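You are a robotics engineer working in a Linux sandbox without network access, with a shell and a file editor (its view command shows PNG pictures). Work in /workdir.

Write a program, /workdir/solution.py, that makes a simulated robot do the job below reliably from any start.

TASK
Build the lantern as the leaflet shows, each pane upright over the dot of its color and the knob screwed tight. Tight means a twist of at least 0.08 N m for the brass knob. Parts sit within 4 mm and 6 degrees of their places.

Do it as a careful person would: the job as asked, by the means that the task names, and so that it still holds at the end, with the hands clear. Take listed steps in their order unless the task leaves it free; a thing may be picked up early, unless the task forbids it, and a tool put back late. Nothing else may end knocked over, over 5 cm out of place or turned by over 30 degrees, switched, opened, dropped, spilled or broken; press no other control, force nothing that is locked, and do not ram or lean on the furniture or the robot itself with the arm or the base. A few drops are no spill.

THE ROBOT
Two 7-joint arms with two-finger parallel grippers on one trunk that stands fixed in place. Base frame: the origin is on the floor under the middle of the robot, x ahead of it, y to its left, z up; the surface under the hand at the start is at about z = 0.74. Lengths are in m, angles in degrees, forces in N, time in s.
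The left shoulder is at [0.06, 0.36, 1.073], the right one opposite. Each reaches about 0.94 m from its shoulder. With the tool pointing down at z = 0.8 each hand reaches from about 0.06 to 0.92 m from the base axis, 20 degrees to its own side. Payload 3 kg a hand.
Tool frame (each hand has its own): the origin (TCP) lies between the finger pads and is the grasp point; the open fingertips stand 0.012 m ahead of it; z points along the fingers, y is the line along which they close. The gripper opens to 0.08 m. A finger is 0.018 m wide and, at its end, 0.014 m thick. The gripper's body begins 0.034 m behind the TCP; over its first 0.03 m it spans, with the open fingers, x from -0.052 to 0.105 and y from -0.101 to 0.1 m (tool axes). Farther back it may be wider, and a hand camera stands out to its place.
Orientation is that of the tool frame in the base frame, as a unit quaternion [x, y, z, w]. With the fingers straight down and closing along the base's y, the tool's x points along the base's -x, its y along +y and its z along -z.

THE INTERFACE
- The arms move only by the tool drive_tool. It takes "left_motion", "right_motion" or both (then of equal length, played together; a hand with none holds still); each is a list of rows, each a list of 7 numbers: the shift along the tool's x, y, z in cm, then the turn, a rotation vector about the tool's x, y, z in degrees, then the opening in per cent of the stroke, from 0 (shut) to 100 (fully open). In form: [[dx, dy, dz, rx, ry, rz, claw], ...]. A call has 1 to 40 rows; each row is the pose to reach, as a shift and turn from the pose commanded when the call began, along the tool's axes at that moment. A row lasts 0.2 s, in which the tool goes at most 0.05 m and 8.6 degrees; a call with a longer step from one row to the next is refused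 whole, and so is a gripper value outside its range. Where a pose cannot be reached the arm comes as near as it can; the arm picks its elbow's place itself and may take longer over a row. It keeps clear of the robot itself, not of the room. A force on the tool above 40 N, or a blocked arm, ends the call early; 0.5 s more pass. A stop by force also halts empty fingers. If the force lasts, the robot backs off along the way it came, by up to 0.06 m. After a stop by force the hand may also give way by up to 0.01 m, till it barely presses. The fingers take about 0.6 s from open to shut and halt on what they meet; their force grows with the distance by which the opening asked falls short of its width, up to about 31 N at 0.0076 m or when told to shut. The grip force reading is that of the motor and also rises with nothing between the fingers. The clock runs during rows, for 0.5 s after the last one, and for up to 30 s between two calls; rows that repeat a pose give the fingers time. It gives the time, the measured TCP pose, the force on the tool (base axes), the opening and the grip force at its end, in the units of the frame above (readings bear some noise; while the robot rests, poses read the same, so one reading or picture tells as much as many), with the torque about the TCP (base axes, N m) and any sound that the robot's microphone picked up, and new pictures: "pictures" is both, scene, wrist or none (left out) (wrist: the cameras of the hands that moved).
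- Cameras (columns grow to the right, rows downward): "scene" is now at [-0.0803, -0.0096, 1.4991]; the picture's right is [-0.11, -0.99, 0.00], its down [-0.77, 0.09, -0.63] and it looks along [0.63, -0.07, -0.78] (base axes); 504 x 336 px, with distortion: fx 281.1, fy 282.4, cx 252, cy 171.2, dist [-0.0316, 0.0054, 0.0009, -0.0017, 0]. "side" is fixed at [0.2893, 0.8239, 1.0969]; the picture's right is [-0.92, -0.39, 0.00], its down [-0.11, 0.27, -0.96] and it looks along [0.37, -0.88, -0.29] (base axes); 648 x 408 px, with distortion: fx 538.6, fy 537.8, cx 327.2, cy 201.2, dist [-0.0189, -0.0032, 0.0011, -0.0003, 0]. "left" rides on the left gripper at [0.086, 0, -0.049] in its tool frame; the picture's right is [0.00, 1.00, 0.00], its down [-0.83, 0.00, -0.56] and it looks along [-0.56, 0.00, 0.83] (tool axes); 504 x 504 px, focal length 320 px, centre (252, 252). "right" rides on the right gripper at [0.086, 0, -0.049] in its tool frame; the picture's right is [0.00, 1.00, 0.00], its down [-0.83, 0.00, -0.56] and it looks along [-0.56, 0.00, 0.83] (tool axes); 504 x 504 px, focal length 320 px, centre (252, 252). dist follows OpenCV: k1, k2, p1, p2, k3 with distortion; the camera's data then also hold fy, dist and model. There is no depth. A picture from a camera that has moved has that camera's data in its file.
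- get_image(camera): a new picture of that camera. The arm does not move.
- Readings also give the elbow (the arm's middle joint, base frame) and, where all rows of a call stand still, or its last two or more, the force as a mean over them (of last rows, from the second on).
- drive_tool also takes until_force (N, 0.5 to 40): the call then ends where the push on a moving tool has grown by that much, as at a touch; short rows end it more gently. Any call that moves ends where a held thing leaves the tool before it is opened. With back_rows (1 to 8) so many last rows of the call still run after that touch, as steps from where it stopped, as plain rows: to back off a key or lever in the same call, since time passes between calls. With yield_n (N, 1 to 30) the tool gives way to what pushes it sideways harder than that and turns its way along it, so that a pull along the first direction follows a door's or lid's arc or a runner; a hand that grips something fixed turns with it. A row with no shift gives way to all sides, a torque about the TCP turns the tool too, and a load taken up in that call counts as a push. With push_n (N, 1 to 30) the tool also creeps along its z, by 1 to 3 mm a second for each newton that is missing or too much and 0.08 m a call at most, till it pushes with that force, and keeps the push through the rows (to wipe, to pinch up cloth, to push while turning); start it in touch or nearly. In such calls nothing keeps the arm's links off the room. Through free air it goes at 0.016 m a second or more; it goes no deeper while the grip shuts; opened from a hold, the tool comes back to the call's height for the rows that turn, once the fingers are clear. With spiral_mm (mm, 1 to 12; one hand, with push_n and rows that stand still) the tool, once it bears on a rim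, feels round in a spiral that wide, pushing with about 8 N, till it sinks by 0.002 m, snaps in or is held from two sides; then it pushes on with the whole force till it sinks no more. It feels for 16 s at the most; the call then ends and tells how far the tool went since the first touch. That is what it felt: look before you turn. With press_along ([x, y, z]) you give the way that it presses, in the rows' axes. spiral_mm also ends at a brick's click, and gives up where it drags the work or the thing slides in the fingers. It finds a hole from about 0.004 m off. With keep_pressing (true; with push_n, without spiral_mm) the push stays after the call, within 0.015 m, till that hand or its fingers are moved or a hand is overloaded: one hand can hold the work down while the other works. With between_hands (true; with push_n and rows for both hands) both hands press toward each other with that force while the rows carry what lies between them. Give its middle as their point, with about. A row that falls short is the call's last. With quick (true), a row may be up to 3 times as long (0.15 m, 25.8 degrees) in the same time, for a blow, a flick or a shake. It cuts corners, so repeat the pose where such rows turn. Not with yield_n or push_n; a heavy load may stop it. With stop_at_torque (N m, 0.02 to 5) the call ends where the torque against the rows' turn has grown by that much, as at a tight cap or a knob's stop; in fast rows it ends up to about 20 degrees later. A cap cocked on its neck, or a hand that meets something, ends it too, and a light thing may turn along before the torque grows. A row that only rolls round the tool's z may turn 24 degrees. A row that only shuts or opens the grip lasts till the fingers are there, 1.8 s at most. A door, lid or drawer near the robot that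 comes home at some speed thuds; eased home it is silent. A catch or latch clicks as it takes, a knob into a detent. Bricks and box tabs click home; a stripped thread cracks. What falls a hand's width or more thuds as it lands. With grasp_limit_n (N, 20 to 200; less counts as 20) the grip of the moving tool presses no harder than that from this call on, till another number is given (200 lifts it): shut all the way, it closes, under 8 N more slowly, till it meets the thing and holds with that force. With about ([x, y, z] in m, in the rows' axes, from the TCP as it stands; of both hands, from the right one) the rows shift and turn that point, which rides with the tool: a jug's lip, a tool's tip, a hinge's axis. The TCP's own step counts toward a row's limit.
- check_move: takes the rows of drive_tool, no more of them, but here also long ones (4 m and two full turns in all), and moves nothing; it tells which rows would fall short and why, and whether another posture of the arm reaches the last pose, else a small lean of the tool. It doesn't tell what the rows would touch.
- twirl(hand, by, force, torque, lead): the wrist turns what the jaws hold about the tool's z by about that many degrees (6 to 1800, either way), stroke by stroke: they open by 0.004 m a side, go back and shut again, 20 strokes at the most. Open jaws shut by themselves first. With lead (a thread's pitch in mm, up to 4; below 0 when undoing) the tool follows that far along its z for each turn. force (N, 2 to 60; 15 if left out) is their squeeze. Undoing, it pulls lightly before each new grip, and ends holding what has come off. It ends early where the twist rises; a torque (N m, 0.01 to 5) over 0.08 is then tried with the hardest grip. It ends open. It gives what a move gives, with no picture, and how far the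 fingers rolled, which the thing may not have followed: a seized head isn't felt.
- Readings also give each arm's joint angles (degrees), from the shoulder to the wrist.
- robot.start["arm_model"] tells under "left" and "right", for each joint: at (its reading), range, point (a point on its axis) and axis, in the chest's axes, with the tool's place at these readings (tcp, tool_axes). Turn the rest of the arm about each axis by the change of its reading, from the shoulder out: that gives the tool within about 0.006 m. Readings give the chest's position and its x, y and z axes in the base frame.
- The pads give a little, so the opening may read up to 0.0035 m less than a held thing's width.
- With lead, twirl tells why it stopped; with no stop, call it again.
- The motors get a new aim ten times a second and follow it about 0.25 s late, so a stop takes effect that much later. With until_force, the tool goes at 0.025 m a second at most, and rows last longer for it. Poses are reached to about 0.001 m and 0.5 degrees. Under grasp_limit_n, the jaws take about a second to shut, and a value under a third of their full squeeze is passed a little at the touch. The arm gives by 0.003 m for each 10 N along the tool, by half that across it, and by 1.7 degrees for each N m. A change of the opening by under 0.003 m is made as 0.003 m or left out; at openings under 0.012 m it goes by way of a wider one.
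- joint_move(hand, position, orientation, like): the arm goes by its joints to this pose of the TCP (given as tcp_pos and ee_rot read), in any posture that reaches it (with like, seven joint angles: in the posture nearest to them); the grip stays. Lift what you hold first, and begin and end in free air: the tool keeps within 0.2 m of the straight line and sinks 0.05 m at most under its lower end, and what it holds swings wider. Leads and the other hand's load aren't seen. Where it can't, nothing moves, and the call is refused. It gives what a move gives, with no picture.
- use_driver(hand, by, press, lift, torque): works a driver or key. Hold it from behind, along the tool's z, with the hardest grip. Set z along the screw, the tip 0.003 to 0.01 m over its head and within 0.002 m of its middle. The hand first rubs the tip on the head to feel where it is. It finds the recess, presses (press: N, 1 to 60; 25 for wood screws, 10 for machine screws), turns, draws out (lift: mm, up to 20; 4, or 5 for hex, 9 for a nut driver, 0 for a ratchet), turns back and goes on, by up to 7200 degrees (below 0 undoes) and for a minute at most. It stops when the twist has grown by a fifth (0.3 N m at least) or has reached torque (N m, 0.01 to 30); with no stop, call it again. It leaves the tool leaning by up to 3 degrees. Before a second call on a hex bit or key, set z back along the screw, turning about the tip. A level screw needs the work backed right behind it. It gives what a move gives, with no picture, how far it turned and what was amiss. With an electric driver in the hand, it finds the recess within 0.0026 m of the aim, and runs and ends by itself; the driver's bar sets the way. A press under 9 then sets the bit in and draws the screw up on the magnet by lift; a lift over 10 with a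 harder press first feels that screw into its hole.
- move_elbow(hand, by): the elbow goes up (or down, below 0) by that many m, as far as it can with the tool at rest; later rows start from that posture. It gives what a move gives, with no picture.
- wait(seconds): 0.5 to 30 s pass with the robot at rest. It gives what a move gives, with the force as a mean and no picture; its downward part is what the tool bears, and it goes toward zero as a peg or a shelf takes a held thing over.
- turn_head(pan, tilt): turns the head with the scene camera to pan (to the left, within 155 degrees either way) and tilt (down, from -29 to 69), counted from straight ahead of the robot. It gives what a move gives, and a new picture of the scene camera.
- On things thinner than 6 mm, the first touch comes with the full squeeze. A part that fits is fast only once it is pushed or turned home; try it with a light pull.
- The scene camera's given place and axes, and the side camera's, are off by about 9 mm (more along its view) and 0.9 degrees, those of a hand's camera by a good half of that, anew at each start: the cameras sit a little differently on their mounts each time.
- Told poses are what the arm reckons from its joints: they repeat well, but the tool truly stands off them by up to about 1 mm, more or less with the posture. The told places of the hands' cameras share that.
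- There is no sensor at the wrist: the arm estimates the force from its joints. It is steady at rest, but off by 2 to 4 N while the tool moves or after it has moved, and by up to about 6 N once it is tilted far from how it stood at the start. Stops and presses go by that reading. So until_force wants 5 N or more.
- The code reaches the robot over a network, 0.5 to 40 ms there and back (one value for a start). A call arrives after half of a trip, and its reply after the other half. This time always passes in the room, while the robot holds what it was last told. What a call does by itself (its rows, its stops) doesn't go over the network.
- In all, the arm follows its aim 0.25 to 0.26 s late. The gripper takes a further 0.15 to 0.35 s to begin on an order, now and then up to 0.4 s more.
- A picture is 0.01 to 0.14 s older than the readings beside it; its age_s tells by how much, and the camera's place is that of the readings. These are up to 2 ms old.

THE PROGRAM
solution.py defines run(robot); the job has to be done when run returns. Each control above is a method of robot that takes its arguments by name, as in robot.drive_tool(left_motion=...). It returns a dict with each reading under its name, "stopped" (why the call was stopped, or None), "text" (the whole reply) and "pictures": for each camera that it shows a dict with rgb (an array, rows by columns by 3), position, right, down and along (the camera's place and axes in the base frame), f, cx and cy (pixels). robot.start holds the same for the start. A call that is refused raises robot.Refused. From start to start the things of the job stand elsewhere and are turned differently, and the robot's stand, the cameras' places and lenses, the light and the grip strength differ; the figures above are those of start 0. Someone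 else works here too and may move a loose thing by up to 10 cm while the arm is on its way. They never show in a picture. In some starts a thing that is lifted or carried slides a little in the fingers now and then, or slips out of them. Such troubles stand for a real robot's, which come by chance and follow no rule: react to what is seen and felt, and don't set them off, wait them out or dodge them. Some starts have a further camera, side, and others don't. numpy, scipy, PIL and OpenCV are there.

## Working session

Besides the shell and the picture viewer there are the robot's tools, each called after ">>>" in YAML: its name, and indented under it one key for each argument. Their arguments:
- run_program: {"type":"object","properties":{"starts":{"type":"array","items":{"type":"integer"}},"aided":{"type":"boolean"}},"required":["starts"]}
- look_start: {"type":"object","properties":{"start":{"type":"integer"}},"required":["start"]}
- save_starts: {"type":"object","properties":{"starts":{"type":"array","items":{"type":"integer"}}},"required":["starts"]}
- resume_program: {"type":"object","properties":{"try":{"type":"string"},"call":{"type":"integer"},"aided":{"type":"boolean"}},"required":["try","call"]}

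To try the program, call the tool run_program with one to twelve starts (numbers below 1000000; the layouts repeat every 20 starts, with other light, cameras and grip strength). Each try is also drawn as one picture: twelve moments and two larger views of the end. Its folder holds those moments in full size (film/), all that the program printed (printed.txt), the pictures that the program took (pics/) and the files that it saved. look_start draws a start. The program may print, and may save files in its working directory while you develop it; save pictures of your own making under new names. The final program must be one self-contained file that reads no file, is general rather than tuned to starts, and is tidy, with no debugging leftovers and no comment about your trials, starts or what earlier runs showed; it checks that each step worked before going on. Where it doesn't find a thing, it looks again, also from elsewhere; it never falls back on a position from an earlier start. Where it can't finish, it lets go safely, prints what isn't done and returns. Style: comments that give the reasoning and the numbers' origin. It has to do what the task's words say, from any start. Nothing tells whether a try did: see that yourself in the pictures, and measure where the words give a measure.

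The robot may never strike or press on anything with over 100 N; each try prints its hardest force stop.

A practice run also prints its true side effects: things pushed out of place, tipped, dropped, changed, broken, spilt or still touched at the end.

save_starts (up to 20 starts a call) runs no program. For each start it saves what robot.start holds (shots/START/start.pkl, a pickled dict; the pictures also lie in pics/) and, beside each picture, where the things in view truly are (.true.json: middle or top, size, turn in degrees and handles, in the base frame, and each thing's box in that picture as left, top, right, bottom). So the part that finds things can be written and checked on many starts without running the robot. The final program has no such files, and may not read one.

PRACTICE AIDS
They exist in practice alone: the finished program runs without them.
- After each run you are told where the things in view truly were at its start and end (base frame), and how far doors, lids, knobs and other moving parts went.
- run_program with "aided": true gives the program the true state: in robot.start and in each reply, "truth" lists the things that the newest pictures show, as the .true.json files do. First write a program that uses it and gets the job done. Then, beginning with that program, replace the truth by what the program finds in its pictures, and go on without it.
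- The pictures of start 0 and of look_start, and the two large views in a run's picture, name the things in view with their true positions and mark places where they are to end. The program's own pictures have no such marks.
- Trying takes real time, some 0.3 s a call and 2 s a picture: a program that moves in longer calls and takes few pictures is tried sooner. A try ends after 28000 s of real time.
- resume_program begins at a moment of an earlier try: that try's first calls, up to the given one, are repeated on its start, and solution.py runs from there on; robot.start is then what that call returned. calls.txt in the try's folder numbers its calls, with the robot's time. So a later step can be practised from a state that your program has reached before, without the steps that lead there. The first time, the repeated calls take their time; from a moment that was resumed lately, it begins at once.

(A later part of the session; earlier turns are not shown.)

```bash
cd /workdir; cat dev/dbg.py; cat dev/s1_geometry.py
```

```text
# ---- development only: log and record
import pickle as _pk, traceback as _tb
_LOG=[]; _REC=[]; _JOB=[None]; _T=[0.0]; _EV=[]; _QUIET=[]; _TOOK=[0.0]
def _log(*a): _LOG.append('%6.1f #%d '%(_T[0],len(_REC)-1)+' '.join(str(x) for x in a))
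def _ev(*a): _log('EVENT',*a); _EV.append('#%d '%(len(_REC)-1)+' '.join(str(x) for x in a))
def _f(v,n=1): return '['+' '.join('%.*f'%(n,x) for x in v)+']'
def _six(b): return _f(b[:3]*1000)+_f(b[3:]/DEG,2)
def _wrap(owner,name,after,before=None):
    if not (name in owner if isinstance(owner,dict) else hasattr(owner,name)): return
    fn=owner[name] if isinstance(owner,dict) else getattr(owner,name)
    def w(*a,**k):
        pre=before(*a,**k) if before else None
        r=fn(*a,**k); after(r,pre,*a,**k); return r
    if isinstance(owner,dict): owner[name]=w
    else: setattr(owner,name,w)
def _snap():
    j=_JOB[0]
    if _REC and j: _REC[-1]['scene']=[(t.name,t.pose.copy()) for t in j.scene]; _REC[-1]['mount']=[a.camera.mount for a in j.arms if a.name==_REC[-1]['h']][0]
def _note(r,pre,arm,reply):
    _T[0]=reply['t']; arm.reply=reply
    snd=[l for l in reply['text'].split('\n') if 'sound' in l.lower() or 'heard' in l.lower()]
    if snd: _log('SOUND',snd)
    if 'fingers rolled' in reply: _log(' twirl',reply['fingers rolled'],reply['strokes'],reply['stopped'],_f(arm.pose[:3,3]*1000))
_note1=Arm.note
def _note2(arm,reply):
    try: return _note1(arm,reply)
    except Slipped:
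        _T[0]=reply['t']; _log(reply['stopped'],reply[arm.name+'_gripper_force']); _ev('DROP',arm.held.name,'%.1fs'%(_T[0]-_TOOK[0]),_f(arm.pose[:3,3],3),'w',arm.width,'told' if reply['stopped'] else 'untold'); raise
    finally: _note(None,None,arm,reply)
Arm.note=_note2
def _look(v,pre,arm):
    _REC.append(dict(h=arm.name,told=v.told,tool=arm.pose,f=v.f,jpg=cv2.imencode('.png',v.rgb[...,::-1].astype(np.uint8))[1],width=arm.width,grey=arm.camera.grey,mount=arm.camera.mount,
        before=[(t.name,t.pose.copy()) for t in _JOB[0].scene],held=arm.held and arm.held.name,t=_T[0]))
    _REC[-1]['open']=True
def _predrive(arm,*a,**k):
    if _REC and _REC[-1].pop('open',False): _snap()
_wrap(Arm,'look',_look,_predrive)
def _drive(r,pre,arm,poses,**k):
    e=between(poses[-1],arm.pose)
    if r or np.abs(e[:3]).max()>.0035 or k: _log(' ',arm.name,'feel' if k else 'MOVE',(r or '').split('; the comm')[0].replace('the force on the tool changed by as much as was asked','touch')[:150],'err',_six(e),'F',arm.reply[arm.name+'_contact_force'],'w',arm.width,
        ('%s z %.1f'%(arm.held.name,(arm.held.at[2]-_JOB[0].base.at[2])*1000)) if arm.held else '')
    if r and not k and 'left the tool' not in r: _ev('STOP',r[:120])
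_wrap(Arm,'drive',_drive,_predrive)
_wrap(Arm,'aim_here',lambda r,p,arm:np.abs(between(p,arm.pose)/[1,1,1,5,5,5]).max()>.0008 and _ev('aim_here moved',_six(between(p,arm.pose))),lambda arm:(_predrive(arm),arm.pose)[1])
_wrap(Arm,'set_fingers',lambda r,p,arm,o:(_log('  fingers',o,arm.width,arm.reply[arm.name+'_gripper_force']),_TOOK.__setitem__(0,_T[0])) if o==0 else None)
_wrap(globals(),'fit',lambda r,p,th,*a,**k:_log('    fit',th[0].name,len(th),'%.2f'%r,_six(between(p,th[0].pose))) if not _QUIET else None,lambda th,*a,**k:th[0].pose)
_wrap(globals(),'locate',lambda r,p,th,*a,**k:(_QUIET.pop(),_log('  locate',th[0].name,'%.2f'%r,_f(th[0].at,3),'%.0f'%yaw_of(th[0].pose))),lambda *a,**k:_QUIET.append(1))
_wrap(globals(),'calibrate',lambda r,p,b,v,s:(_QUIET.pop(),_log('calibrate %.1f'%(r*1000),[_f(a.offset*1000,2) for a in _JOB[0].arms],_six(between(np.eye(4),v[0].camera.mount)))),lambda *a,**k:_QUIET.append(1))
_wrap(Job,'track',lambda r,p,j,g,v:_log('   track',g[0].name,r,'colour %.2f'%colour_share(g,v,j.scene),_six(between(p,g[0].pose))),lambda j,g,v:g[0].pose)
_wrap(Job,'find_again',lambda r,p,j,g:_ev('moved',p[0].name,'%.0f'%(np.linalg.norm(p[0].at-p[1])*1000)),lambda j,g:(g[0],g[0].at.copy()))
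def _lies(t): return '%s at %s tilt %.0f'%(t.name,_f(t.middle[:3,3],3),tilt_of(t.pose))
_wrap(globals(),'locate_fallen',lambda r,p,t,*a,**k:(_QUIET.pop(),_log('  locate_fallen %.2f'%r,_lies(t))),lambda *a,**k:_QUIET.append(1))
_wrap(Job,'find_fallen',lambda r,p,j,t,*a:(_ev('FOUND',_lies(t)),_dump('f%d'%(len(_REC)-1),True)))
_wrap(Job,'touch_down',lambda r,p,j,arm:_ev('set',p.name[:4],'tilt %.0f'%tilt_of(p.pose)),lambda j,arm:arm.held)
_wrap(Job,'regrip',lambda r,p,j,arm,t,s:_ev('regrip',r is not None and _f(arm.hold[:3,3]*1000)))
_wrap(Arm,'unwind',lambda r,p,arm:_ev('unwind',r,p),lambda arm:arm.joints)
_wrap(Job,'drag',lambda r,p,j,t,s:(_log('DRAGGED',_lies(t),'%.0f'%(np.arctan2(t.pose[1,2],t.pose[0,2])/DEG)),_EV.append('d')))
_wrap(Job,'unprop',lambda r,p,j,t,o,s:_ev('unprop',r is not None))
_wrap(Job,'hook',lambda r,p,j,t,s:r is not None and _ev('hooked'))
_wrap(Job,'hook_plan',lambda r,p,j,t,foot,s:_log('  hook_plan',_f(foot[:2,3],3),r and (r[0].name,'%.0f'%lean_of(r[2]),r[3])))
_wrap(Job,'can_reach',lambda r,p,j,arm,*poses:r or _log('  CANNOT REACH',arm.name,[(_f(q[:3,3],3),'%.0f'%lean_of(q)) for q in poses]))
_wrap(Job,'table_edge',lambda r,p,j:p and _log('edge %.4f'%r),lambda j:j.table is None)
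_wrap(Job,'is_seated',lambda r,p,j,t,seat:_log('   seated',r,_six(between(j.base.pose@seat,t.pose))) if not t.fallen or r else None)
_wrap(Job,'review',lambda r,p,j,t:_log(' review',_lies(t)))
_wrap(Job,'turn_post',lambda r,p,*a:_log('   turn_post',r))
_wrap(Job,'take',lambda r,p,j,arm,part,grip:(_log(' took',r,_six(between(np.eye(4),grip@arm.hold)) if r else ''),r or _EV.append('notook')),lambda j,arm,part,grip:_log('TAKE',part.name,arm.name,'roll %.0f'%arm.roll(part.pose@grip),'lean %.0f/%.0f'%(lean_of(part.pose@grip),lean_of(grip)),'grip',_f(grip[:3,3]*1000),_f(part.at,3)))
def _hold(r,p,j,arm,v):
    r=r or 1; d=between(np.eye(4),arm.hold@inverse(p)); _log('   hold %.2f'%r,_six(d),'w',arm.width)
    if np.linalg.norm(d[:3])>.0022 or np.linalg.norm(d[3:])>2.5*DEG or r<.5: _ev('slide',arm.held.name,'%.2f'%r,_f(d[[0,2]]*1000),'%.1f'%(d[4]/DEG))
_wrap(Job,'check_hold',_hold,lambda j,arm,v:arm.hold)
_wrap(Job,'goal_of',lambda r,p,j,part,seat,view=None:_log('   part off goal',_six(between(r,part.pose))) if view else None)
_wrap(Job,'put',lambda r,p,j,arm,seat:(_log if r else _ev)(' PUT',p.name,r),lambda j,arm,seat:arm.held)
_wrap(Job,'lower',lambda r,p,j,arm,goal:(_ev if abs(r)>.002 else _log)('LOWER',p,'short %.1f'%(r*1000)),lambda j,arm,goal:arm.held.name)
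_wrap(Job,'__init__',lambda r,p,j,robot:_JOB.__setitem__(0,j))
class _Count:
    def __init__(s,r): s.r=r; s.n=_STATE['n'] if _STATE else 0
    def __getattr__(s,k):
        f=getattr(s.r,k)
        if k in ('start','Refused'): return f
        def g(*a,**kw):
            s.n+=1; return f(*a,**kw)
        return g
def _things(j): return [j.base,j.leaflet,j.cup,j.light,j.frame,j.roof,j.knob,*j.posts,*j.panes,j.post_group[0],j.pane_group[0]]
def _dump(tag,quiet=False):
    j=_JOB[0]; T=_things(j); ix=lambda L:[T.index(t) for t in L]
    d=dict(n=j.robot.n,things=[{k:v for k,v in vars(t).items() if k in('name','colours','pose','seat','fallen')} for t in T],scene=ix(j.scene),groups=[ix(g) for g in j.groups],dots=j.dots,table=j.table and j.table.pose,
        active=j.active and j.active.name,arms=[dict(claw=a.claw,held=a.held and T.index(a.held),hold=a.hold,offset=a.offset,pairs=a.pairs,mount=a.camera.mount,grey=a.camera.grey) for a in j.arms])
    _pk.dump(d,open('state_%s.pkl'%tag,'wb')); (_log if quiet else _ev)('state',tag,'call',j.robot.n)
def _restore(j):
    d=_STATE; T=_things(j)
    for t,v in zip(T,d['things']): vars(t).update(v)
    j.scene=[T[i] for i in d['scene']]; j.dots=d['dots']
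    if d.get('table') is not None: j.table=Thing('table',table_shape(),pose=d['table'])
    while len(j.groups)<len(d['groups']): j.groups.append([])
    for g,v in zip(j.groups,d['groups']): g[:]=[T[i] for i in v]
    for a,v in zip(j.arms,d['arms']):
        a.claw,a.hold,a.offset,a.pairs,a.camera.mount,a.camera.grey=v['claw'],v['hold'],v['offset'],v['pairs'],v['mount'],v['grey']; a.held=None if v['held'] is None else T[v['held']]
        if a.name==d['active']: j.active=a
        a.note(j.robot.start)
_DROPS={}; _P=dict(p=0.0,salt=0,only=None,t=(1.4,5.2)); _RNG=[None]
_drive1=Arm.drive
def _inject(arm,poses,**k):
    p=arm.held
    if p is not None and p not in _DROPS:
        u,t=_RNG[0].uniform(),_RNG[0].uniform(*_P['t']); _DROPS[p]=t if u<_P['p'] and (not _P['only'] or any(n in p.name for n in _P['only'])) else None
    if p is not None and _DROPS[p] and not k:
        n=int((_DROPS[p]-(_T[0]-_TOOK[0]))/0.2)-1
        if n<len(poses):
            n=max(n,0); t=_DROPS[p]; _DROPS[p]=None; rows=arm.rows(arm.pose,poses[:n+4])
            for r in list(rows.values())[0][n:]: r[6]=(p.width+5*MM)/.08*100
            arm.held=None; _predrive(arm); arm.note(arm.robot.drive_tool(**rows)); arm.set_fingers(0); arm.held=p; p.pose=arm.pose@arm.hold
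            _ev('INJECT',p.name,'%.1f'%t,_f(arm.pose[:3,3],2)); raise Slipped
    return _drive1(arm,poses,**k)
Arm.drive=_inject
_STATE=None
_LAB=None
_run=run
def run(robot):
    robot=_Count(robot); _RNG[0]=np.random.default_rng(int(robot.start['pictures']['left']['rgb'].sum() if 'left' in robot.start['pictures'] else 0)+_P['salt'])
    try: (_LAB or _run)(robot)
    except Exception: print(_tb.format_exc()[-700:])
    print('; '.join(_EV)[:1500])
    _snap(); open('log.txt','w').write('\n'.join(_LOG)+'\n'); _pk.dump(_REC,open('rec.pkl','wb'))
import functools
import itertools

import cv2
import numpy as np
from scipy.optimize import least_squares
from scipy.spatial import ConvexHull, KDTree
from scipy.spatial.transform import Rotation

MM = 0.001
DEG = np.pi / 180
TABLE = 0.74                        # height of the table top, from the task


# ----------------------------------------------------------------------------------------------
# Poses are 4 x 4 matrices; a yaw is in degrees about the vertical.
# ----------------------------------------------------------------------------------------------

def nudge(x=0.0, y=0.0, z=0.0, rx=0.0, ry=0.0, rz=0.0):
    """The pose with this shift (m) and this rotation vector (rad)."""
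    pose = np.eye(4)
    pose[:3, :3] = Rotation.from_rotvec([rx, ry, rz]).as_matrix()
    pose[:3, 3] = x, y, z
    return pose


def upright(x=0.0, y=0.0, z=0.0, yaw=0.0):
    return nudge(x, y, z, rz=yaw * DEG)


def inverse(pose):
    return np.linalg.inv(pose)


def between(a, b):
    """The six numbers of the nudge, in a's axes, that leads from a to b."""
    step = inverse(a) @ b
    return np.r_[step[:3, 3], Rotation.from_matrix(step[:3, :3]).as_rotvec()]


def apply(pose, points):
    return np.asarray(points, float) @ pose[:3, :3].T + pose[:3, 3]


def yaw_of(pose):
    return np.arctan2(pose[1, 0], pose[0, 0]) / DEG


def tilt_of(pose):
    """The angle (degrees) between the pose's z axis and straight up."""
    return np.arccos(np.clip(pose[2, 2], -1, 1)) / DEG


def wrap(angle, period=360.0):
    return (angle + period / 2) % period - period / 2


def best_of(offers):
    """Of tuples that begin with a score, the one with the highest."""
    return max(offers, key=lambda offer: offer[0], default=(-np.inf, None))


def unit(v):
    return v / (np.linalg.norm(v, axis=-1, keepdims=True) + 1e-12)


# ----------------------------------------------------------------------------------------------
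# Models of the parts. Sizes are in mm, measured from calibrated close-ups; the origin of each
# lies in the middle of its underside.
# ----------------------------------------------------------------------------------------------

UP = np.array([0.0, 0.0, 1.0])


def square(z, hx, hy=None, x=0.0, y=0.0):
    hy = hx if hy is None else hy
    return np.array([[x + hx, y - hy, z], [x + hx, y + hy, z], [x - hx, y + hy, z], [x - hx, y - hy, z]])


def bevelled(hx, hy, height, bevel):
    """The rings of a box with all its edges bevelled."""
    def ring(z, inset):
        corners = square(z, hx - inset, hy - inset)
        return np.array([corner + unit(corners[(i + k) % 4] - corner) * bevel
                         for i, corner in enumerate(corners) for k in (-1, 1)])

    return ring(0, bevel), ring(bevel, 0), ring(height - bevel, 0), ring(height, bevel)


def circle(z, r, x=0.0, y=0.0, n=36):
    a = np.arange(n) * 2 * np.pi / n
    return np.stack([x + r * np.cos(a), y + r * np.sin(a), np.full(n, z)], 1)


class Shape:
    """What a camera can see of a part: points along its edges, points on its skin, and the convex
    solids that hide whatever lies behind them."""

    def __init__(self, spacing):
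        self.spacing = spacing
        self.edges = np.zeros((0, 14))      # point, direction, the two faces' normals, is a crease, weight
        self.skin = np.zeros((0, 6))        # point, normal
        self.solids = []                    # planes (normal, offset) of each convex solid
        self.corners = np.zeros((0, 3))

    @property
    def middle(self):
        return (self.corners.min(0) + self.corners.max(0)) / 2

    @property
    def points(self):
        return np.vstack([self.edges[::2, :3], self.skin[:, :3], self.corners])

    def line(self, a, b, normal, other=None, crease=True, arc=False):
        """The points of a straight edge share their error, so a long edge must not outvote the
        short ones at its ends: each weighs about the same. An arc is a small piece of a ring."""
        a, b = np.asarray(a, float), np.asarray(b, float)
        if np.linalg.norm(b - a) < 2.5 and not arc:
            return
        n = max(1 if arc else 3, int(np.linalg.norm(b - a) / self.spacing))
        points = (a + (b - a) * ((np.arange(n) + 0.5) / n)[:, None]) * MM
        weight = 1.0 if arc else 3.0 * n ** 0.33
        rest = np.r_[unit(b - a), normal, normal if other is None else other, crease, weight / n]
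        self.edges = np.vstack([self.edges, np.hstack([points, np.tile(rest, (n, 1))])])

    def mark(self, ring, normal=UP):
        """A closed outline on a face: a hole's rim or a painted dot."""
        for a, b in zip(ring, np.roll(ring, -1, 0)):
            self.line(a, b, normal, arc=len(ring) > 4)

    def solid(self, *rings):
        points = np.vstack(rings) * MM
        self.solids.append(np.unique(ConvexHull(points).equations.round(6), axis=0))
        self.corners = np.vstack([self.corners, points])

    def patch(self, quad, normal):
        a, b, c, d = quad
        steps = [(np.arange(n) + 0.5) / n for n in
                 (max(1, int(np.linalg.norm(p - a) / (3 * self.spacing))) for p in (b, d))]
        points = [(a + (b - a) * s) * (1 - t) + (d + (c - d) * s) * t for s in steps[0] for t in steps[1]]
        self.skin = np.vstack([self.skin, np.hstack([np.array(points) * MM, np.tile(normal, (len(points), 1))])])

    def loft(self, *rings, top=True, sharp=True):
        """A convex solid through these level rings, from the bottom up. Rounded sides, and edges
        that are not sharp, show truly only where they turn away from the camera."""
        self.solid(*rings)
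        n = len(rings[0])
        sides = [unit(np.cross(np.roll(lo, -1, 0) - lo, hi - lo)) for lo, hi in zip(rings, rings[1:])]
        faces = [np.tile(-UP, (n, 1))] + sides + [np.tile(UP, (n, 1))]
        for k, ring in enumerate(rings):
            for i in range(n):
                j = (i + 1) % n
                if faces[k][i] @ faces[k + 1][i] < 0.999:
                    self.line(ring[i], ring[j], faces[k][i], faces[k + 1][i], sharp, arc=n > 8)
                if k < len(sides):
                    self.line(ring[i], rings[k + 1][i], sides[k][i - 1], sides[k][i], crease=n == 4)
                    self.patch([ring[i], ring[j], rings[k + 1][j], rings[k + 1][i]], sides[k][i])
        if top:
            self.patch(rings[-1][::n // 4], UP)
        return self


SOCKET = 46.0           # the posts' sockets, from the base's middle along each of its axes
DOT = 59.5              # the coloured dots, likewise
BASE_TOP, POST_TOP, PANE_TOP, FRAME_TOP = 24.0, 125.0, 98.0, 18.0
SIDES = np.array([[1, 0], [0, 1], [-1, 0], [0, -1]])


def base_shape():
    shape = Shape(3.0).loft(*bevelled(68, 68, BASE_TOP, 1.0), sharp=False)
    shape.mark(circle(BASE_TOP, 23.4))
    for x, y in SIDES:
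        shape.mark(square(BASE_TOP, 9.1, x=SOCKET * (x - y), y=SOCKET * (x + y)))
        shape.mark(circle(BASE_TOP + 0.4, 5.5, DOT * x, DOT * y, n=16))
    return shape


def frame_shape():
    shape = Shape(3.0)
    outer, inner = square(0, 64), square(0, 33)
    lid = FRAME_TOP * UP
    for i, out in enumerate(np.c_[SIDES, np.zeros(4)]):
        j, before = (i + 1) % 4, np.cross(out, UP)
        rail = np.array([outer[i], outer[j], inner[j], inner[i]])
        shape.solid(rail, rail + lid)
        shape.patch(rail + lid, UP)
        shape.line(outer[i], outer[i] + lid, out, before)
        for ring, normal in ((outer, out), (inner, -out)):
            shape.line(ring[i], ring[j], normal, -UP)
            shape.line(ring[i] + lid, ring[j] + lid, normal, UP)
    return shape


def post_shape():
    """Chamfered at both ends; grooves 4 wide and 5 deep run down its +x and +y faces."""
    shape = Shape(2.0).loft(square(0, 7), square(3, 9), square(122, 9), square(POST_TOP, 7))
    for out, across in ((np.eye(3)[0], np.eye(3)[1]), (np.eye(3)[1], np.eye(3)[0])):
        floor = 4 * out + POST_TOP * UP
        shape.line(floor - 2 * across, floor + 2 * across, UP)
        for lip in (2 * across, -2 * across):
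            shape.line(9 * out + lip + 3 * UP, 9 * out + lip + 122 * UP, out)
            shape.line(floor + lip, floor + lip + 3 * out, UP)
    return shape


def pane_shape():
    """It spans its x axis. The two lower corners are clipped, and a printed bar marks the top."""
    shape = Shape(1.5).loft(square(0, 38.5, 1.5), square(4, 41, 1.5), square(PANE_TOP, 41, 1.5))
    for face in (1, -1):
        shape.mark(square(1.6 * face, 35, 3, y=92.2)[:, [0, 2, 1]], [0, face, 0])
    return shape


def roof_shape():
    """A chamfered spigot that drops into the frame, the pyramid, the chimney and the stud."""
    shape = Shape(2.5).loft(square(8, 50), square(10, 50), square(33, 18), top=False)
    shape.loft(square(33, 15), square(52.5, 15))
    shape.solid(square(0, 30), square(8, 32.5))
    return shape.loft(circle(52.5, 2.9, n=16), circle(61, 2.9, n=16), circle(62, 2.1, n=16), top=False, sharp=False)


def cup_shape():
    """The rim is chamfered inside. The floor and twelve staves leave the view into it open."""
    shape = Shape(2.0).loft(circle(0, 21.6), circle(1.4, 23), circle(20, 23.1), sharp=False)
    shape.edges[shape.edges[:, 2] > 19.9 * MM, 12] = 1
    shape.mark(circle(0, 21.6), -UP)
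    shape.mark(circle(20, 21))
    shape.mark(circle(4, 20))
    throat = circle(18, 20)
    for a, b in zip(throat, np.roll(throat, -1, 0)):
        shape.line(a, b, -unit((a + b) * [1, 1, 0]), arc=True)
    shape.solids = []
    shape.solid(circle(0, 21.6), circle(1.4, 23), circle(4, 23))
    for i in range(12):
        shape.solid(*(circle(z, r, n=12)[[i - 1, i]] for z in (3, 19) for r in (20.8, 23)))
    return shape


def light_shape():
    """Only the flame tells its top from its bottom. It has another colour, so it gets no skin."""
    flame = (27.2, 2.3), (32, 4.3), (40, 3.1), (46.5, 0.6)
    shape = Shape(2.0).loft(*(circle(z, r, n=12) for z, r in flame), sharp=False)
    shape.skin = shape.skin[:0]
    return shape.loft(circle(0, 17.5), circle(1.5, 19), circle(26.2, 19), circle(27.2, 18), sharp=False)


def knob_shape():
    """A neck, a fluted head and a smooth dome."""
    shape = Shape(2.0).loft(circle(0, 9.8), circle(12, 6.6), top=False, sharp=False)
    head = (12, 10.1), (15.1, 13.2), (25.1, 13.2), (28, 10.8), (30, 7.5), (31.3, 3.8)
    shape.loft(*(circle(z, r) for z, r in head), sharp=False)
    shape.edges[np.abs(shape.edges[:, 2] - 25.1 * MM) < 0.01 * MM, 12] = 1
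    return shape


def block_shape(hx, hy, height):
    return Shape(3.0).loft(*bevelled(hx, hy, height, 1.0), sharp=False)


def leaflet_shape():
    """A board of 420 x 300 that leans back by 30 degrees; its origin lies under its front edge."""
    foot, head = square(3, 2, 210, x=1), square(264, 2, 210, x=152)
    shape, normal = Shape(6.0), np.array([-np.cos(30 * DEG), 0, 0.5])
    face = np.array([foot[2], foot[3], head[3], head[2]])
    shape.solid(foot, head, square(0, 2, 210, x=193))
    shape.mark(face, normal)
    shape.patch(face, normal)
    return shape


def table_shape():
    """Only its near edge, which runs along its y axis."""
    shape = Shape(10.0)
    shape.line([0, -550, 0], [0, 550, 0], UP)
    return shape


def finger_shape(width):
    """Both fingers in the tool's axes, a millimetre too large, so that their outline is never
    taken for an edge of a part."""
    shape, gap = Shape(3.0), width / MM / 2 + 0.3
    for side in (1, -1):
        shape.solid(square(13, 10, 7.6, y=side * (gap + 7.6)), square(-45, 13, 17, y=side * (gap + 17)))
    return shape


class Thing:
    """A shape with its colours, and the pose at which it is believed to be."""

    def __init__(self, name, shape, colours=(), pose=None):
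        self.name, self.shape, self.colours = name, shape, colours
        self.pose = upright(z=TABLE) if pose is None else pose

    @property
    def at(self):
        return self.pose[:3, 3]

    @property
    def middle(self):
        """Its pose, with the origin moved to its middle."""
        return self.pose @ nudge(*self.shape.middle)

    @property
    def corners(self):
        return apply(self.pose, self.shape.corners)

    @property
    def top(self):
        return self.corners[:, 2].max()

    @property
    def level(self):
        """A level pose under its middle: the axes in which it slides and turns on the table."""
        return upright(*self.middle[:2, 3], TABLE)

    def contains(self, point):
        local = apply(inverse(self.pose), point)
        return any((planes[:, :3] @ local + planes[:, 3] < 0).all() for planes in self.shape.solids)


def points_of(things):
    return np.vstack([apply(thing.pose, thing.shape.points) for thing in things])
```

>>> resume_program:
  try: "059_start111"
  call: 380

```text
start 111: the program ran to its end; ended at 870 s after 189 calls; force stops 0; side effects: none; picture: runs/062_start111/film.png
truly, at the start (base frame, m): lantern base middle [0.54, -0.12, 0.752], turned 140.0 degrees; brass cup middle [0.547, 0.023, 0.75], turned -74.0 degrees; battery tea light middle [0.711, -0.161, 0.763], turned 159.0 degrees; grooved post middle [0.699, 0.197, 0.807], turned -87.0 degrees; grooved post middle [0.701, 0.147, 0.807], turned -177.0 degrees; grooved post middle [0.703, 0.098, 0.807], turned -87.0 degrees; grooved post middle [0.706, 0.048, 0.807], turned -177.0 degrees; red heart pane middle [0.679, -0.366, 0.794], turned -96.0 degrees; yellow star pane middle [0.6, -0.357, 0.794],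 turned -96.0 degrees; green fir pane middle [0.719, -0.371, 0.794], turned -96.0 degrees; blue flower pane middle [0.64, -0.362, 0.794], turned -96.0 degrees; top frame middle [0.493, 0.214, 0.749], turned 154.0 degrees; copper roof middle [0.482, -0.463, 0.771], turned -110.0 degrees; brass knob middle [0.397, -0.076, 0.755], turned 177.0 degrees; post block middle [0.702, 0.122, 0.75], turned -87.0 degrees; pane block middle [0.66, -0.364, 0.749], turned -96.0 degrees
truly, at the end (base frame, m): lantern base middle [0.54, -0.12, 0.752], turned 140.0 degrees; brass cup middle [0.541, -0.119, 0.768], turned -85.0 degrees; battery tea light middle [0.541, -0.119, 0.785], turned 152.0 degrees; grooved post middle [0.476, -0.126, 0.809], turned -40.0 degrees; grooved post middle [0.605, -0.114, 0.809], turned 140.0 degrees; grooved post middle [0.535, -0.055, 0.809], turned -130.0 degrees; grooved post middle [0.546, -0.185, 0.809], turned 50.0 degrees; red heart pane middle [0.422, -0.252, 0.741], turned -119.0 degrees; yellow star pane middle [0.505, -0.09, 0.813], turned -130.0 degrees; green fir pane middle [0.419, -0.235, 0.744], turned -119.0 degrees; blue flower pane middle [0.576, -0.148, 0.813], turned -130.0 degrees; top frame middle [0.493, 0.214, 0.749], turned 154.0 degrees; copper roof middle [0.482, -0.463, 0.771], turned -110.0 degrees; brass knob middle [0.397, -0.076, 0.755], turned 177.0 degrees; post block middle [0.702, 0.122, 0.75], turned -87.0 degrees; pane block middle [0.654, -0.363, 0.749], turned -96.0 degrees
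in take
    if not self.approach(arm, part, grip, part.opening):
           ~~~~~~~~~~~~~^^^^^^^^^^^^^^^^^^^^^^^^^^^^^^^
  File "solution.py", line 1560, in approach
    self.find_again(self.group_of(part))
    ~~~~~~~~~~~~~~~^^^^^^^^^^^^^^^^^^^^^
  File "solution.py", line 2049, in w
    r=fn(*a,**k); after(r,pre,*a,**k); return r
  File "solution.py", line 1315, in find_again
    self.find_fallen(first)
    ~~~~~~~~~~~~~~~~^^^^^^^
  File "solution.py", line 2049, in w
    r=fn(*a,**k); after(r,pre,*a,**k); return r
  File "solution.py", line 1428, in find_fallen
    raise Trouble(f"the {part.name} fell and was not found again")
<run_path>.Trouble: the red pane fell and was not found again

#6 FOUND red pane at [0.708 -0.378 0.803] tilt 24; notook; #14 set red  tilt 0; #24 FOUND red pane at [0.669 -0.064 1.158] tilt 80; #24 regrip False; #24 unprop False; #24 unwind True [13.7, 45.5, 49.4, 25.0, -43.3, 120.9, -147.5]; #26 unwind True [32.6, 43.7, 0.1, 24.5, 9.3, 123.7, 37.0]; #28 unwind True [14.5, 43.5, 6.9, 24.5, 0.4, 126.3, 20.1]
```

```bash
cd /workdir; grep -v '^.*    fit' runs/062_start111/log.txt | head -120 | cut -c1-220
```

```text
 537.7 #3   locate_fallen 0.85 red pane at [0.708 -0.378 0.804] tilt 24
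 562.3 #6    track pane block True colour 0.64 [-0.1 -5.4 -0.2][0.00 0.00 -0.11]
 562.3 #6   locate_fallen 0.81 red pane at [0.708 -0.378 0.803] tilt 24
 562.3 #6 EVENT FOUND red pane at [0.708 -0.378 0.803] tilt 24
 562.3 #6 state f6 call 523
 562.3 #6 TAKE red pane right roll 40 lean 24/0 grip [0.0 0.0 92.0] [0.688 -0.376 0.759]
 579.8 #8   right feel  err [-0.2 0.2 0.8][0.52 -0.42 -0.12] F [1.1, -0.9, 1.6] w 0.0191 
 585.7 #8   fingers 0 0.0079 36.7
 611.8 #11    track pane block True colour 0.54 [-0.1 3.7 -0.2][0.00 0.00 0.44]
 611.8 #11   locate_fallen 0.92 red pane at [0.694 -0.376 0.801] tilt 29
 611.8 #11  review red pane at [0.694 -0.376 0.801] tilt 29
 611.8 #11  took False 
 623.8 #12    track pane block True colour 0.69 [1.4 6.7 -0.3][0.00 0.00 0.83]
 626.1 #13    track pane block True colour 0.70 [-1.1 3.0 0.6][0.00 0.00 -0.53]
 629.1 #13   right feel  err [-0.2 -0.6 0.1][-0.10 0.05 -0.01] F [-0.5, 0.5, 1.5] w 0.036 
 635.0 #13   fingers 0 0.0118 37.1
 644.1 #13   fingers 0 0.0046 37.1
 652.3 #14    hold 1.00 [0.6 1.5 0.1][-0.12 0.26 -0.59] w 0.0046
 656.5 #14   right feel stopped in row 12 (right hand): touch err [0.0 -0.9 -22.6][-0.00 0.00 -0.00] F [0.6, 0.4, 1.2] w 0.0046 red pane z 0.7
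 656.5 #14 EVENT set red  tilt 0
 664.9 #14   fingers 0 0.006 37.1
 688.7 #17   locate_fallen 0.30 red pane at [0.417 -0.278 0.784] tilt 161
 714.5 #21   locate_fallen 0.58 red pane at [0.615 -0.210 1.028] tilt 107
 736.4 #24   locate_fallen 0.42 red pane at [0.669 -0.064 1.158] tilt 80
 736.4 #24 EVENT FOUND red pane at [0.669 -0.064 1.158] tilt 80
 736.4 #24 state f24 call 616
 736.4 #24  review red pane at [0.669 -0.064 1.158] tilt 80
 736.4 #24 EVENT regrip False
 736.4 #24 EVENT unprop False
 736.4 #24 TAKE red pane right roll 110 lean 10/75 grip [31.0 0.0 49.0] [0.621 -0.067 1.150]
 744.9 #24   right MOVE  err [-10.4 31.5 11.6][1.76 3.96 2.02] F [1.0, -0.4, 1.4] w 0.0191 
 750.6 #24 EVENT unwind True [13.7, 45.5, 49.4, 25.0, -43.3, 120.9, -147.5]
 759.2 #24   right MOVE  err [-28.4 41.4 13.8][2.63 -2.48 20.66] F [-0.4, -0.3, 1.0] w 0.0191 
 759.9 #24   right MOVE  err [-28.1 40.5 14.3][2.84 -2.25 20.39] F [-0.8, -0.7, 0.4] w 0.0191 
 760.6 #24   right MOVE  err [-27.6 40.0 14.4][2.80 -1.99 19.31] F [-0.4, 0.4, -0.3] w 0.0191 
 775.8 #26   right MOVE  err [34.0 -62.6 9.1][-0.13 -0.45 0.10] F [0.4, 1.3, 0.2] w 0.0191 
 780.2 #26 EVENT unwind True [32.6, 43.7, 0.1, 24.5, 9.3, 123.7, 37.0]
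 786.9 #26   right MOVE  err [26.2 -63.2 9.2][0.22 -2.02 -0.22] F [-0.6, -1.2, 0.2] w 0.0191 
 787.6 #26   right MOVE  err [26.2 -61.9 9.6][-0.02 -2.13 0.12] F [0.2, -2.0, 0.1] w 0.0191 
 792.2 #27   right MOVE  err [-29.1 -0.7 116.9][-0.11 -0.11 -0.01] F [0.3, 2.3, 0.5] w 0.0191 
 793.1 #27   right MOVE  err [-27.5 -1.7 115.1][0.00 0.00 0.00] F [1.1, 2.6, -0.5] w 0.0191 
 803.9 #28   right MOVE  err [31.1 -78.9 8.1][0.00 -0.01 0.00] F [1.0, 0.9, 0.1] w 0.0191 
 808.4 #28 EVENT unwind True [14.5, 43.5, 6.9, 24.5, 0.4, 126.3, 20.1]
 813.8 #28   right MOVE  err [34.4 -44.9 8.3][-0.32 -1.90 0.09] F [1.4, 0.9, 1.9] w 0.0191 
 814.5 #28   right MOVE  err [34.1 -45.9 8.2][0.00 -2.00 -0.01] F [1.5, 0.9, 1.8] w 0.0191 
 817.5 #29   locate_fallen 0.33 red pane at [0.413 -0.263 0.785] tilt 148
 839.4 #32   locate_fallen 0.19 red pane at [0.421 -0.244 0.771] tilt 91
 870.2 #36   locate_fallen 0.00 red pane at [0.856 0.193 0.809] tilt 12
```

```bash
cd /workdir; cat dev/see.py; cat /tmp/last.py; cat /tmp/off.py; cat dev/ed.py
```

```text
# see.py RUN cols size idx[:names][:b][:n]...   overlays of recorded views (b: poses before the fit, n: no overlay)
exec(open('/workdir/dev/tools.py').read())
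SH={'base':base_shape(),'top frame':frame_shape(),'roof':roof_shape(),'cup':cup_shape(),'tea light':light_shape(),'knob':knob_shape(),'post':post_shape(),'post block':block_shape(100,30,20),'pane block':block_shape(55,80,18),'leaflet':leaflet_shape()}
PS=pane_shape()
def load(run): return pickle.load(open(glob.glob(f'/workdir/runs/{run}*/rec.pkl')[0] if not os.path.isdir(f'/workdir/runs/{run}') else f'/workdir/runs/{run}/rec.pkl','rb'))
def view_of(r,key='scene'):
    c=Camera(); c.mount=r['mount']; c.grey=r['grey']; T=r['told']
    v=View(dict(right=T[:3,0],down=T[:3,1],along=T[:3,2],position=T[:3,3],f=r['f'],cx=252,cy=252,rgb=cv2.imdecode(r['jpg'],1)[...,::-1]),c,r['tool'],r['width'])
    return v,[Thing(n,SH.get(n,PS),(),p) for n,p in r.get(key,r['before'])]
if __name__=='__main__':
    rec=load(sys.argv[1]); ims=[]
    for a in sys.argv[4:]:
        a=a.split(':'); v,sc=view_of(rec[int(a[0])],'before' if 'b' in a[2:] else 'scene')
        size=int(sys.argv[3])
        if len(a)>1 and a[1][:1].isdigit():
            x0,y0,w=map(int,a[1].split(',')); k=size/w
            o=cv2.resize(v.rgb[y0:y0+w,x0:x0+w,::-1].astype(np.uint8),(size,size),interpolation=cv2.INTER_CUBIC)
            if 'n' not in a[2:]:
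                for u in (v.project(v.edges_of(sc,sc)[0])-[x0,y0]+.5)*k-.5: cv2.circle(o,(int(round(u[0])),int(round(u[1]))),1,(0,255,0),-1)
        else:
            th=[t for t in sc if len(a)<2 or not a[1] or any(n in t.name for n in a[1].split('+'))]
            o=overlay(v,th,sc,size,len(a)>1 and bool(a[1])) if 'n' not in a[2:] else cv2.resize(v.rgb[...,::-1].astype(np.uint8),(size,size))
        ims.append(label(o,a[0]))
    sheet(ims,int(sys.argv[2]))
def crop(run,i,x0,y0,w,key='scene',size=500,gain=1.3,h=None):
    v,sc=view_of(load(run)[i],key or 'scene'); k=size/w
    o=cv2.resize(np.clip(v.rgb[y0:y0+w,x0:x0+w,::-1]*gain,0,255).astype(np.uint8),(size,size),interpolation=cv2.INTER_CUBIC)
    if key:
        for u in (v.project(v.edges_of(sc,sc)[0])-[x0,y0]+.5)*k-.5: cv2.circle(o,(int(round(u[0])),int(round(u[1]))),1,(0,0,255),-1)
    return label(o,run[-7:]+' %d %s'%(i,key))
def at(run,i,name,p,w,key=None,size=450,gain=1.5,k=0):
    v,sc=view_of(load(run)[i]); th=[t for t in sc if name in t.name][k]
    u=v.project(apply(th.pose,np.array(p)*MM)); x0,y0=np.clip(u-w/2,0,504-w).astype(int)
    return crop(run,i,x0,y0,w,key,size,gain)
def held(run,i,p,w,key=None,size=500,gain=1.5):
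    r=load(run)[i]; v,sc=view_of(r); th=min([t for t in sc if t.name==r['held']],key=lambda t:np.linalg.norm(apply(t.pose,t.shape.corners).mean(0)-v.fingers.at))
    s=np.sign(apply(inverse(th.pose),v.pose[:3,3])[0]); p=np.array(p)*[s,1,1]
    u=v.project(apply(th.pose,p*MM)); x0,y0=np.clip(u-w/2,0,504-w).astype(int)
    return crop(run,i,x0,y0,w,key,size,gain)
import sys,glob
from PIL import Image,ImageDraw
run,n0,n1=sys.argv[1],int(sys.argv[2]),int(sys.argv[3]); S=int(sys.argv[4]) if len(sys.argv)>4 else 300; W=int(sys.argv[5]) if len(sys.argv)>5 else 6
import re
fs=[f for f in sorted(glob.glob(f'/workdir/runs/{run}/pics/*.png'),key=lambda f:int(re.search(r'/(\d+)_\w+\.png',f).group(1))) if 'left' in f or 'right' in f]
fs=fs[n0:n1 or None]
M=Image.new('RGB',(S*W,S*((len(fs)+W-1)//W)))
for i,f in enumerate(fs):
    im=Image.open(f).convert('RGB').resize((S,S)); ImageDraw.Draw(im).text((4,4),f.split('/')[-1][:-4],fill='yellow'); M.paste(im,(S*(i%W),S*(i//W)))
M.save('/tmp/a.png')
import pickle,glob,sys
src=''.join(open(f).read() for f in sorted(glob.glob('/workdir/dev/s[0-9]_*.py')))+open('/workdir/dev/dbg.py').read(); exec(src)
class R:
    start=pickle.load(open('/workdir/shots/0/start.pkl','rb')); Refused=Exception
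def load(p):
    global _STATE
    _STATE=pickle.load(open(p,'rb')); j=Job(R()); _restore(j); return j
def edit(p,*pairs):
    s=open('/workdir/dev/'+p).read()
    for a,b in zip(pairs[::2],pairs[1::2]):
        assert s.count(a)==1,(s.count(a),a)
        s=s.replace(a,b)
    open('/workdir/dev/'+p,'w').write(s)
```

```bash
cd /workdir; python dev/see.py 062_start111 5 380 4::n 6::n 8::n 9::n 11::n 12::n 13::n 14::n 15::n 16::n; ls /tmp/*.png -t | head -3; grep -n "def sheet" -A8 dev/tools.py
```

```text
/tmp/a.png
/tmp/b.png
16:def sheet(ims,cols=4,out='/tmp/a.png'):
17-    ims=ims+[ims[0]*0]*(-len(ims)%cols)
18-    cv2.imwrite(out,np.vstack([np.hstack(ims[i:i+cols]) for i in range(0,len(ims),cols)]))
19-def label(im,t):
20-    cv2.putText(im,str(t),(3,14),0,0.5,(0,255,255),1); return im
21-def true_things(truth):
22-    S={'lantern base':base_shape,'top frame':frame_shape,'copper roof':roof_shape,'brass cup':cup_shape,'battery tea light':light_shape,'brass knob':knob_shape,'grooved post':post_shape,
23-       'post block':lambda:block_shape(100,30,20),'pane block':lambda:block_shape(55,80,18)}
24-    out=[];seen=set()
```

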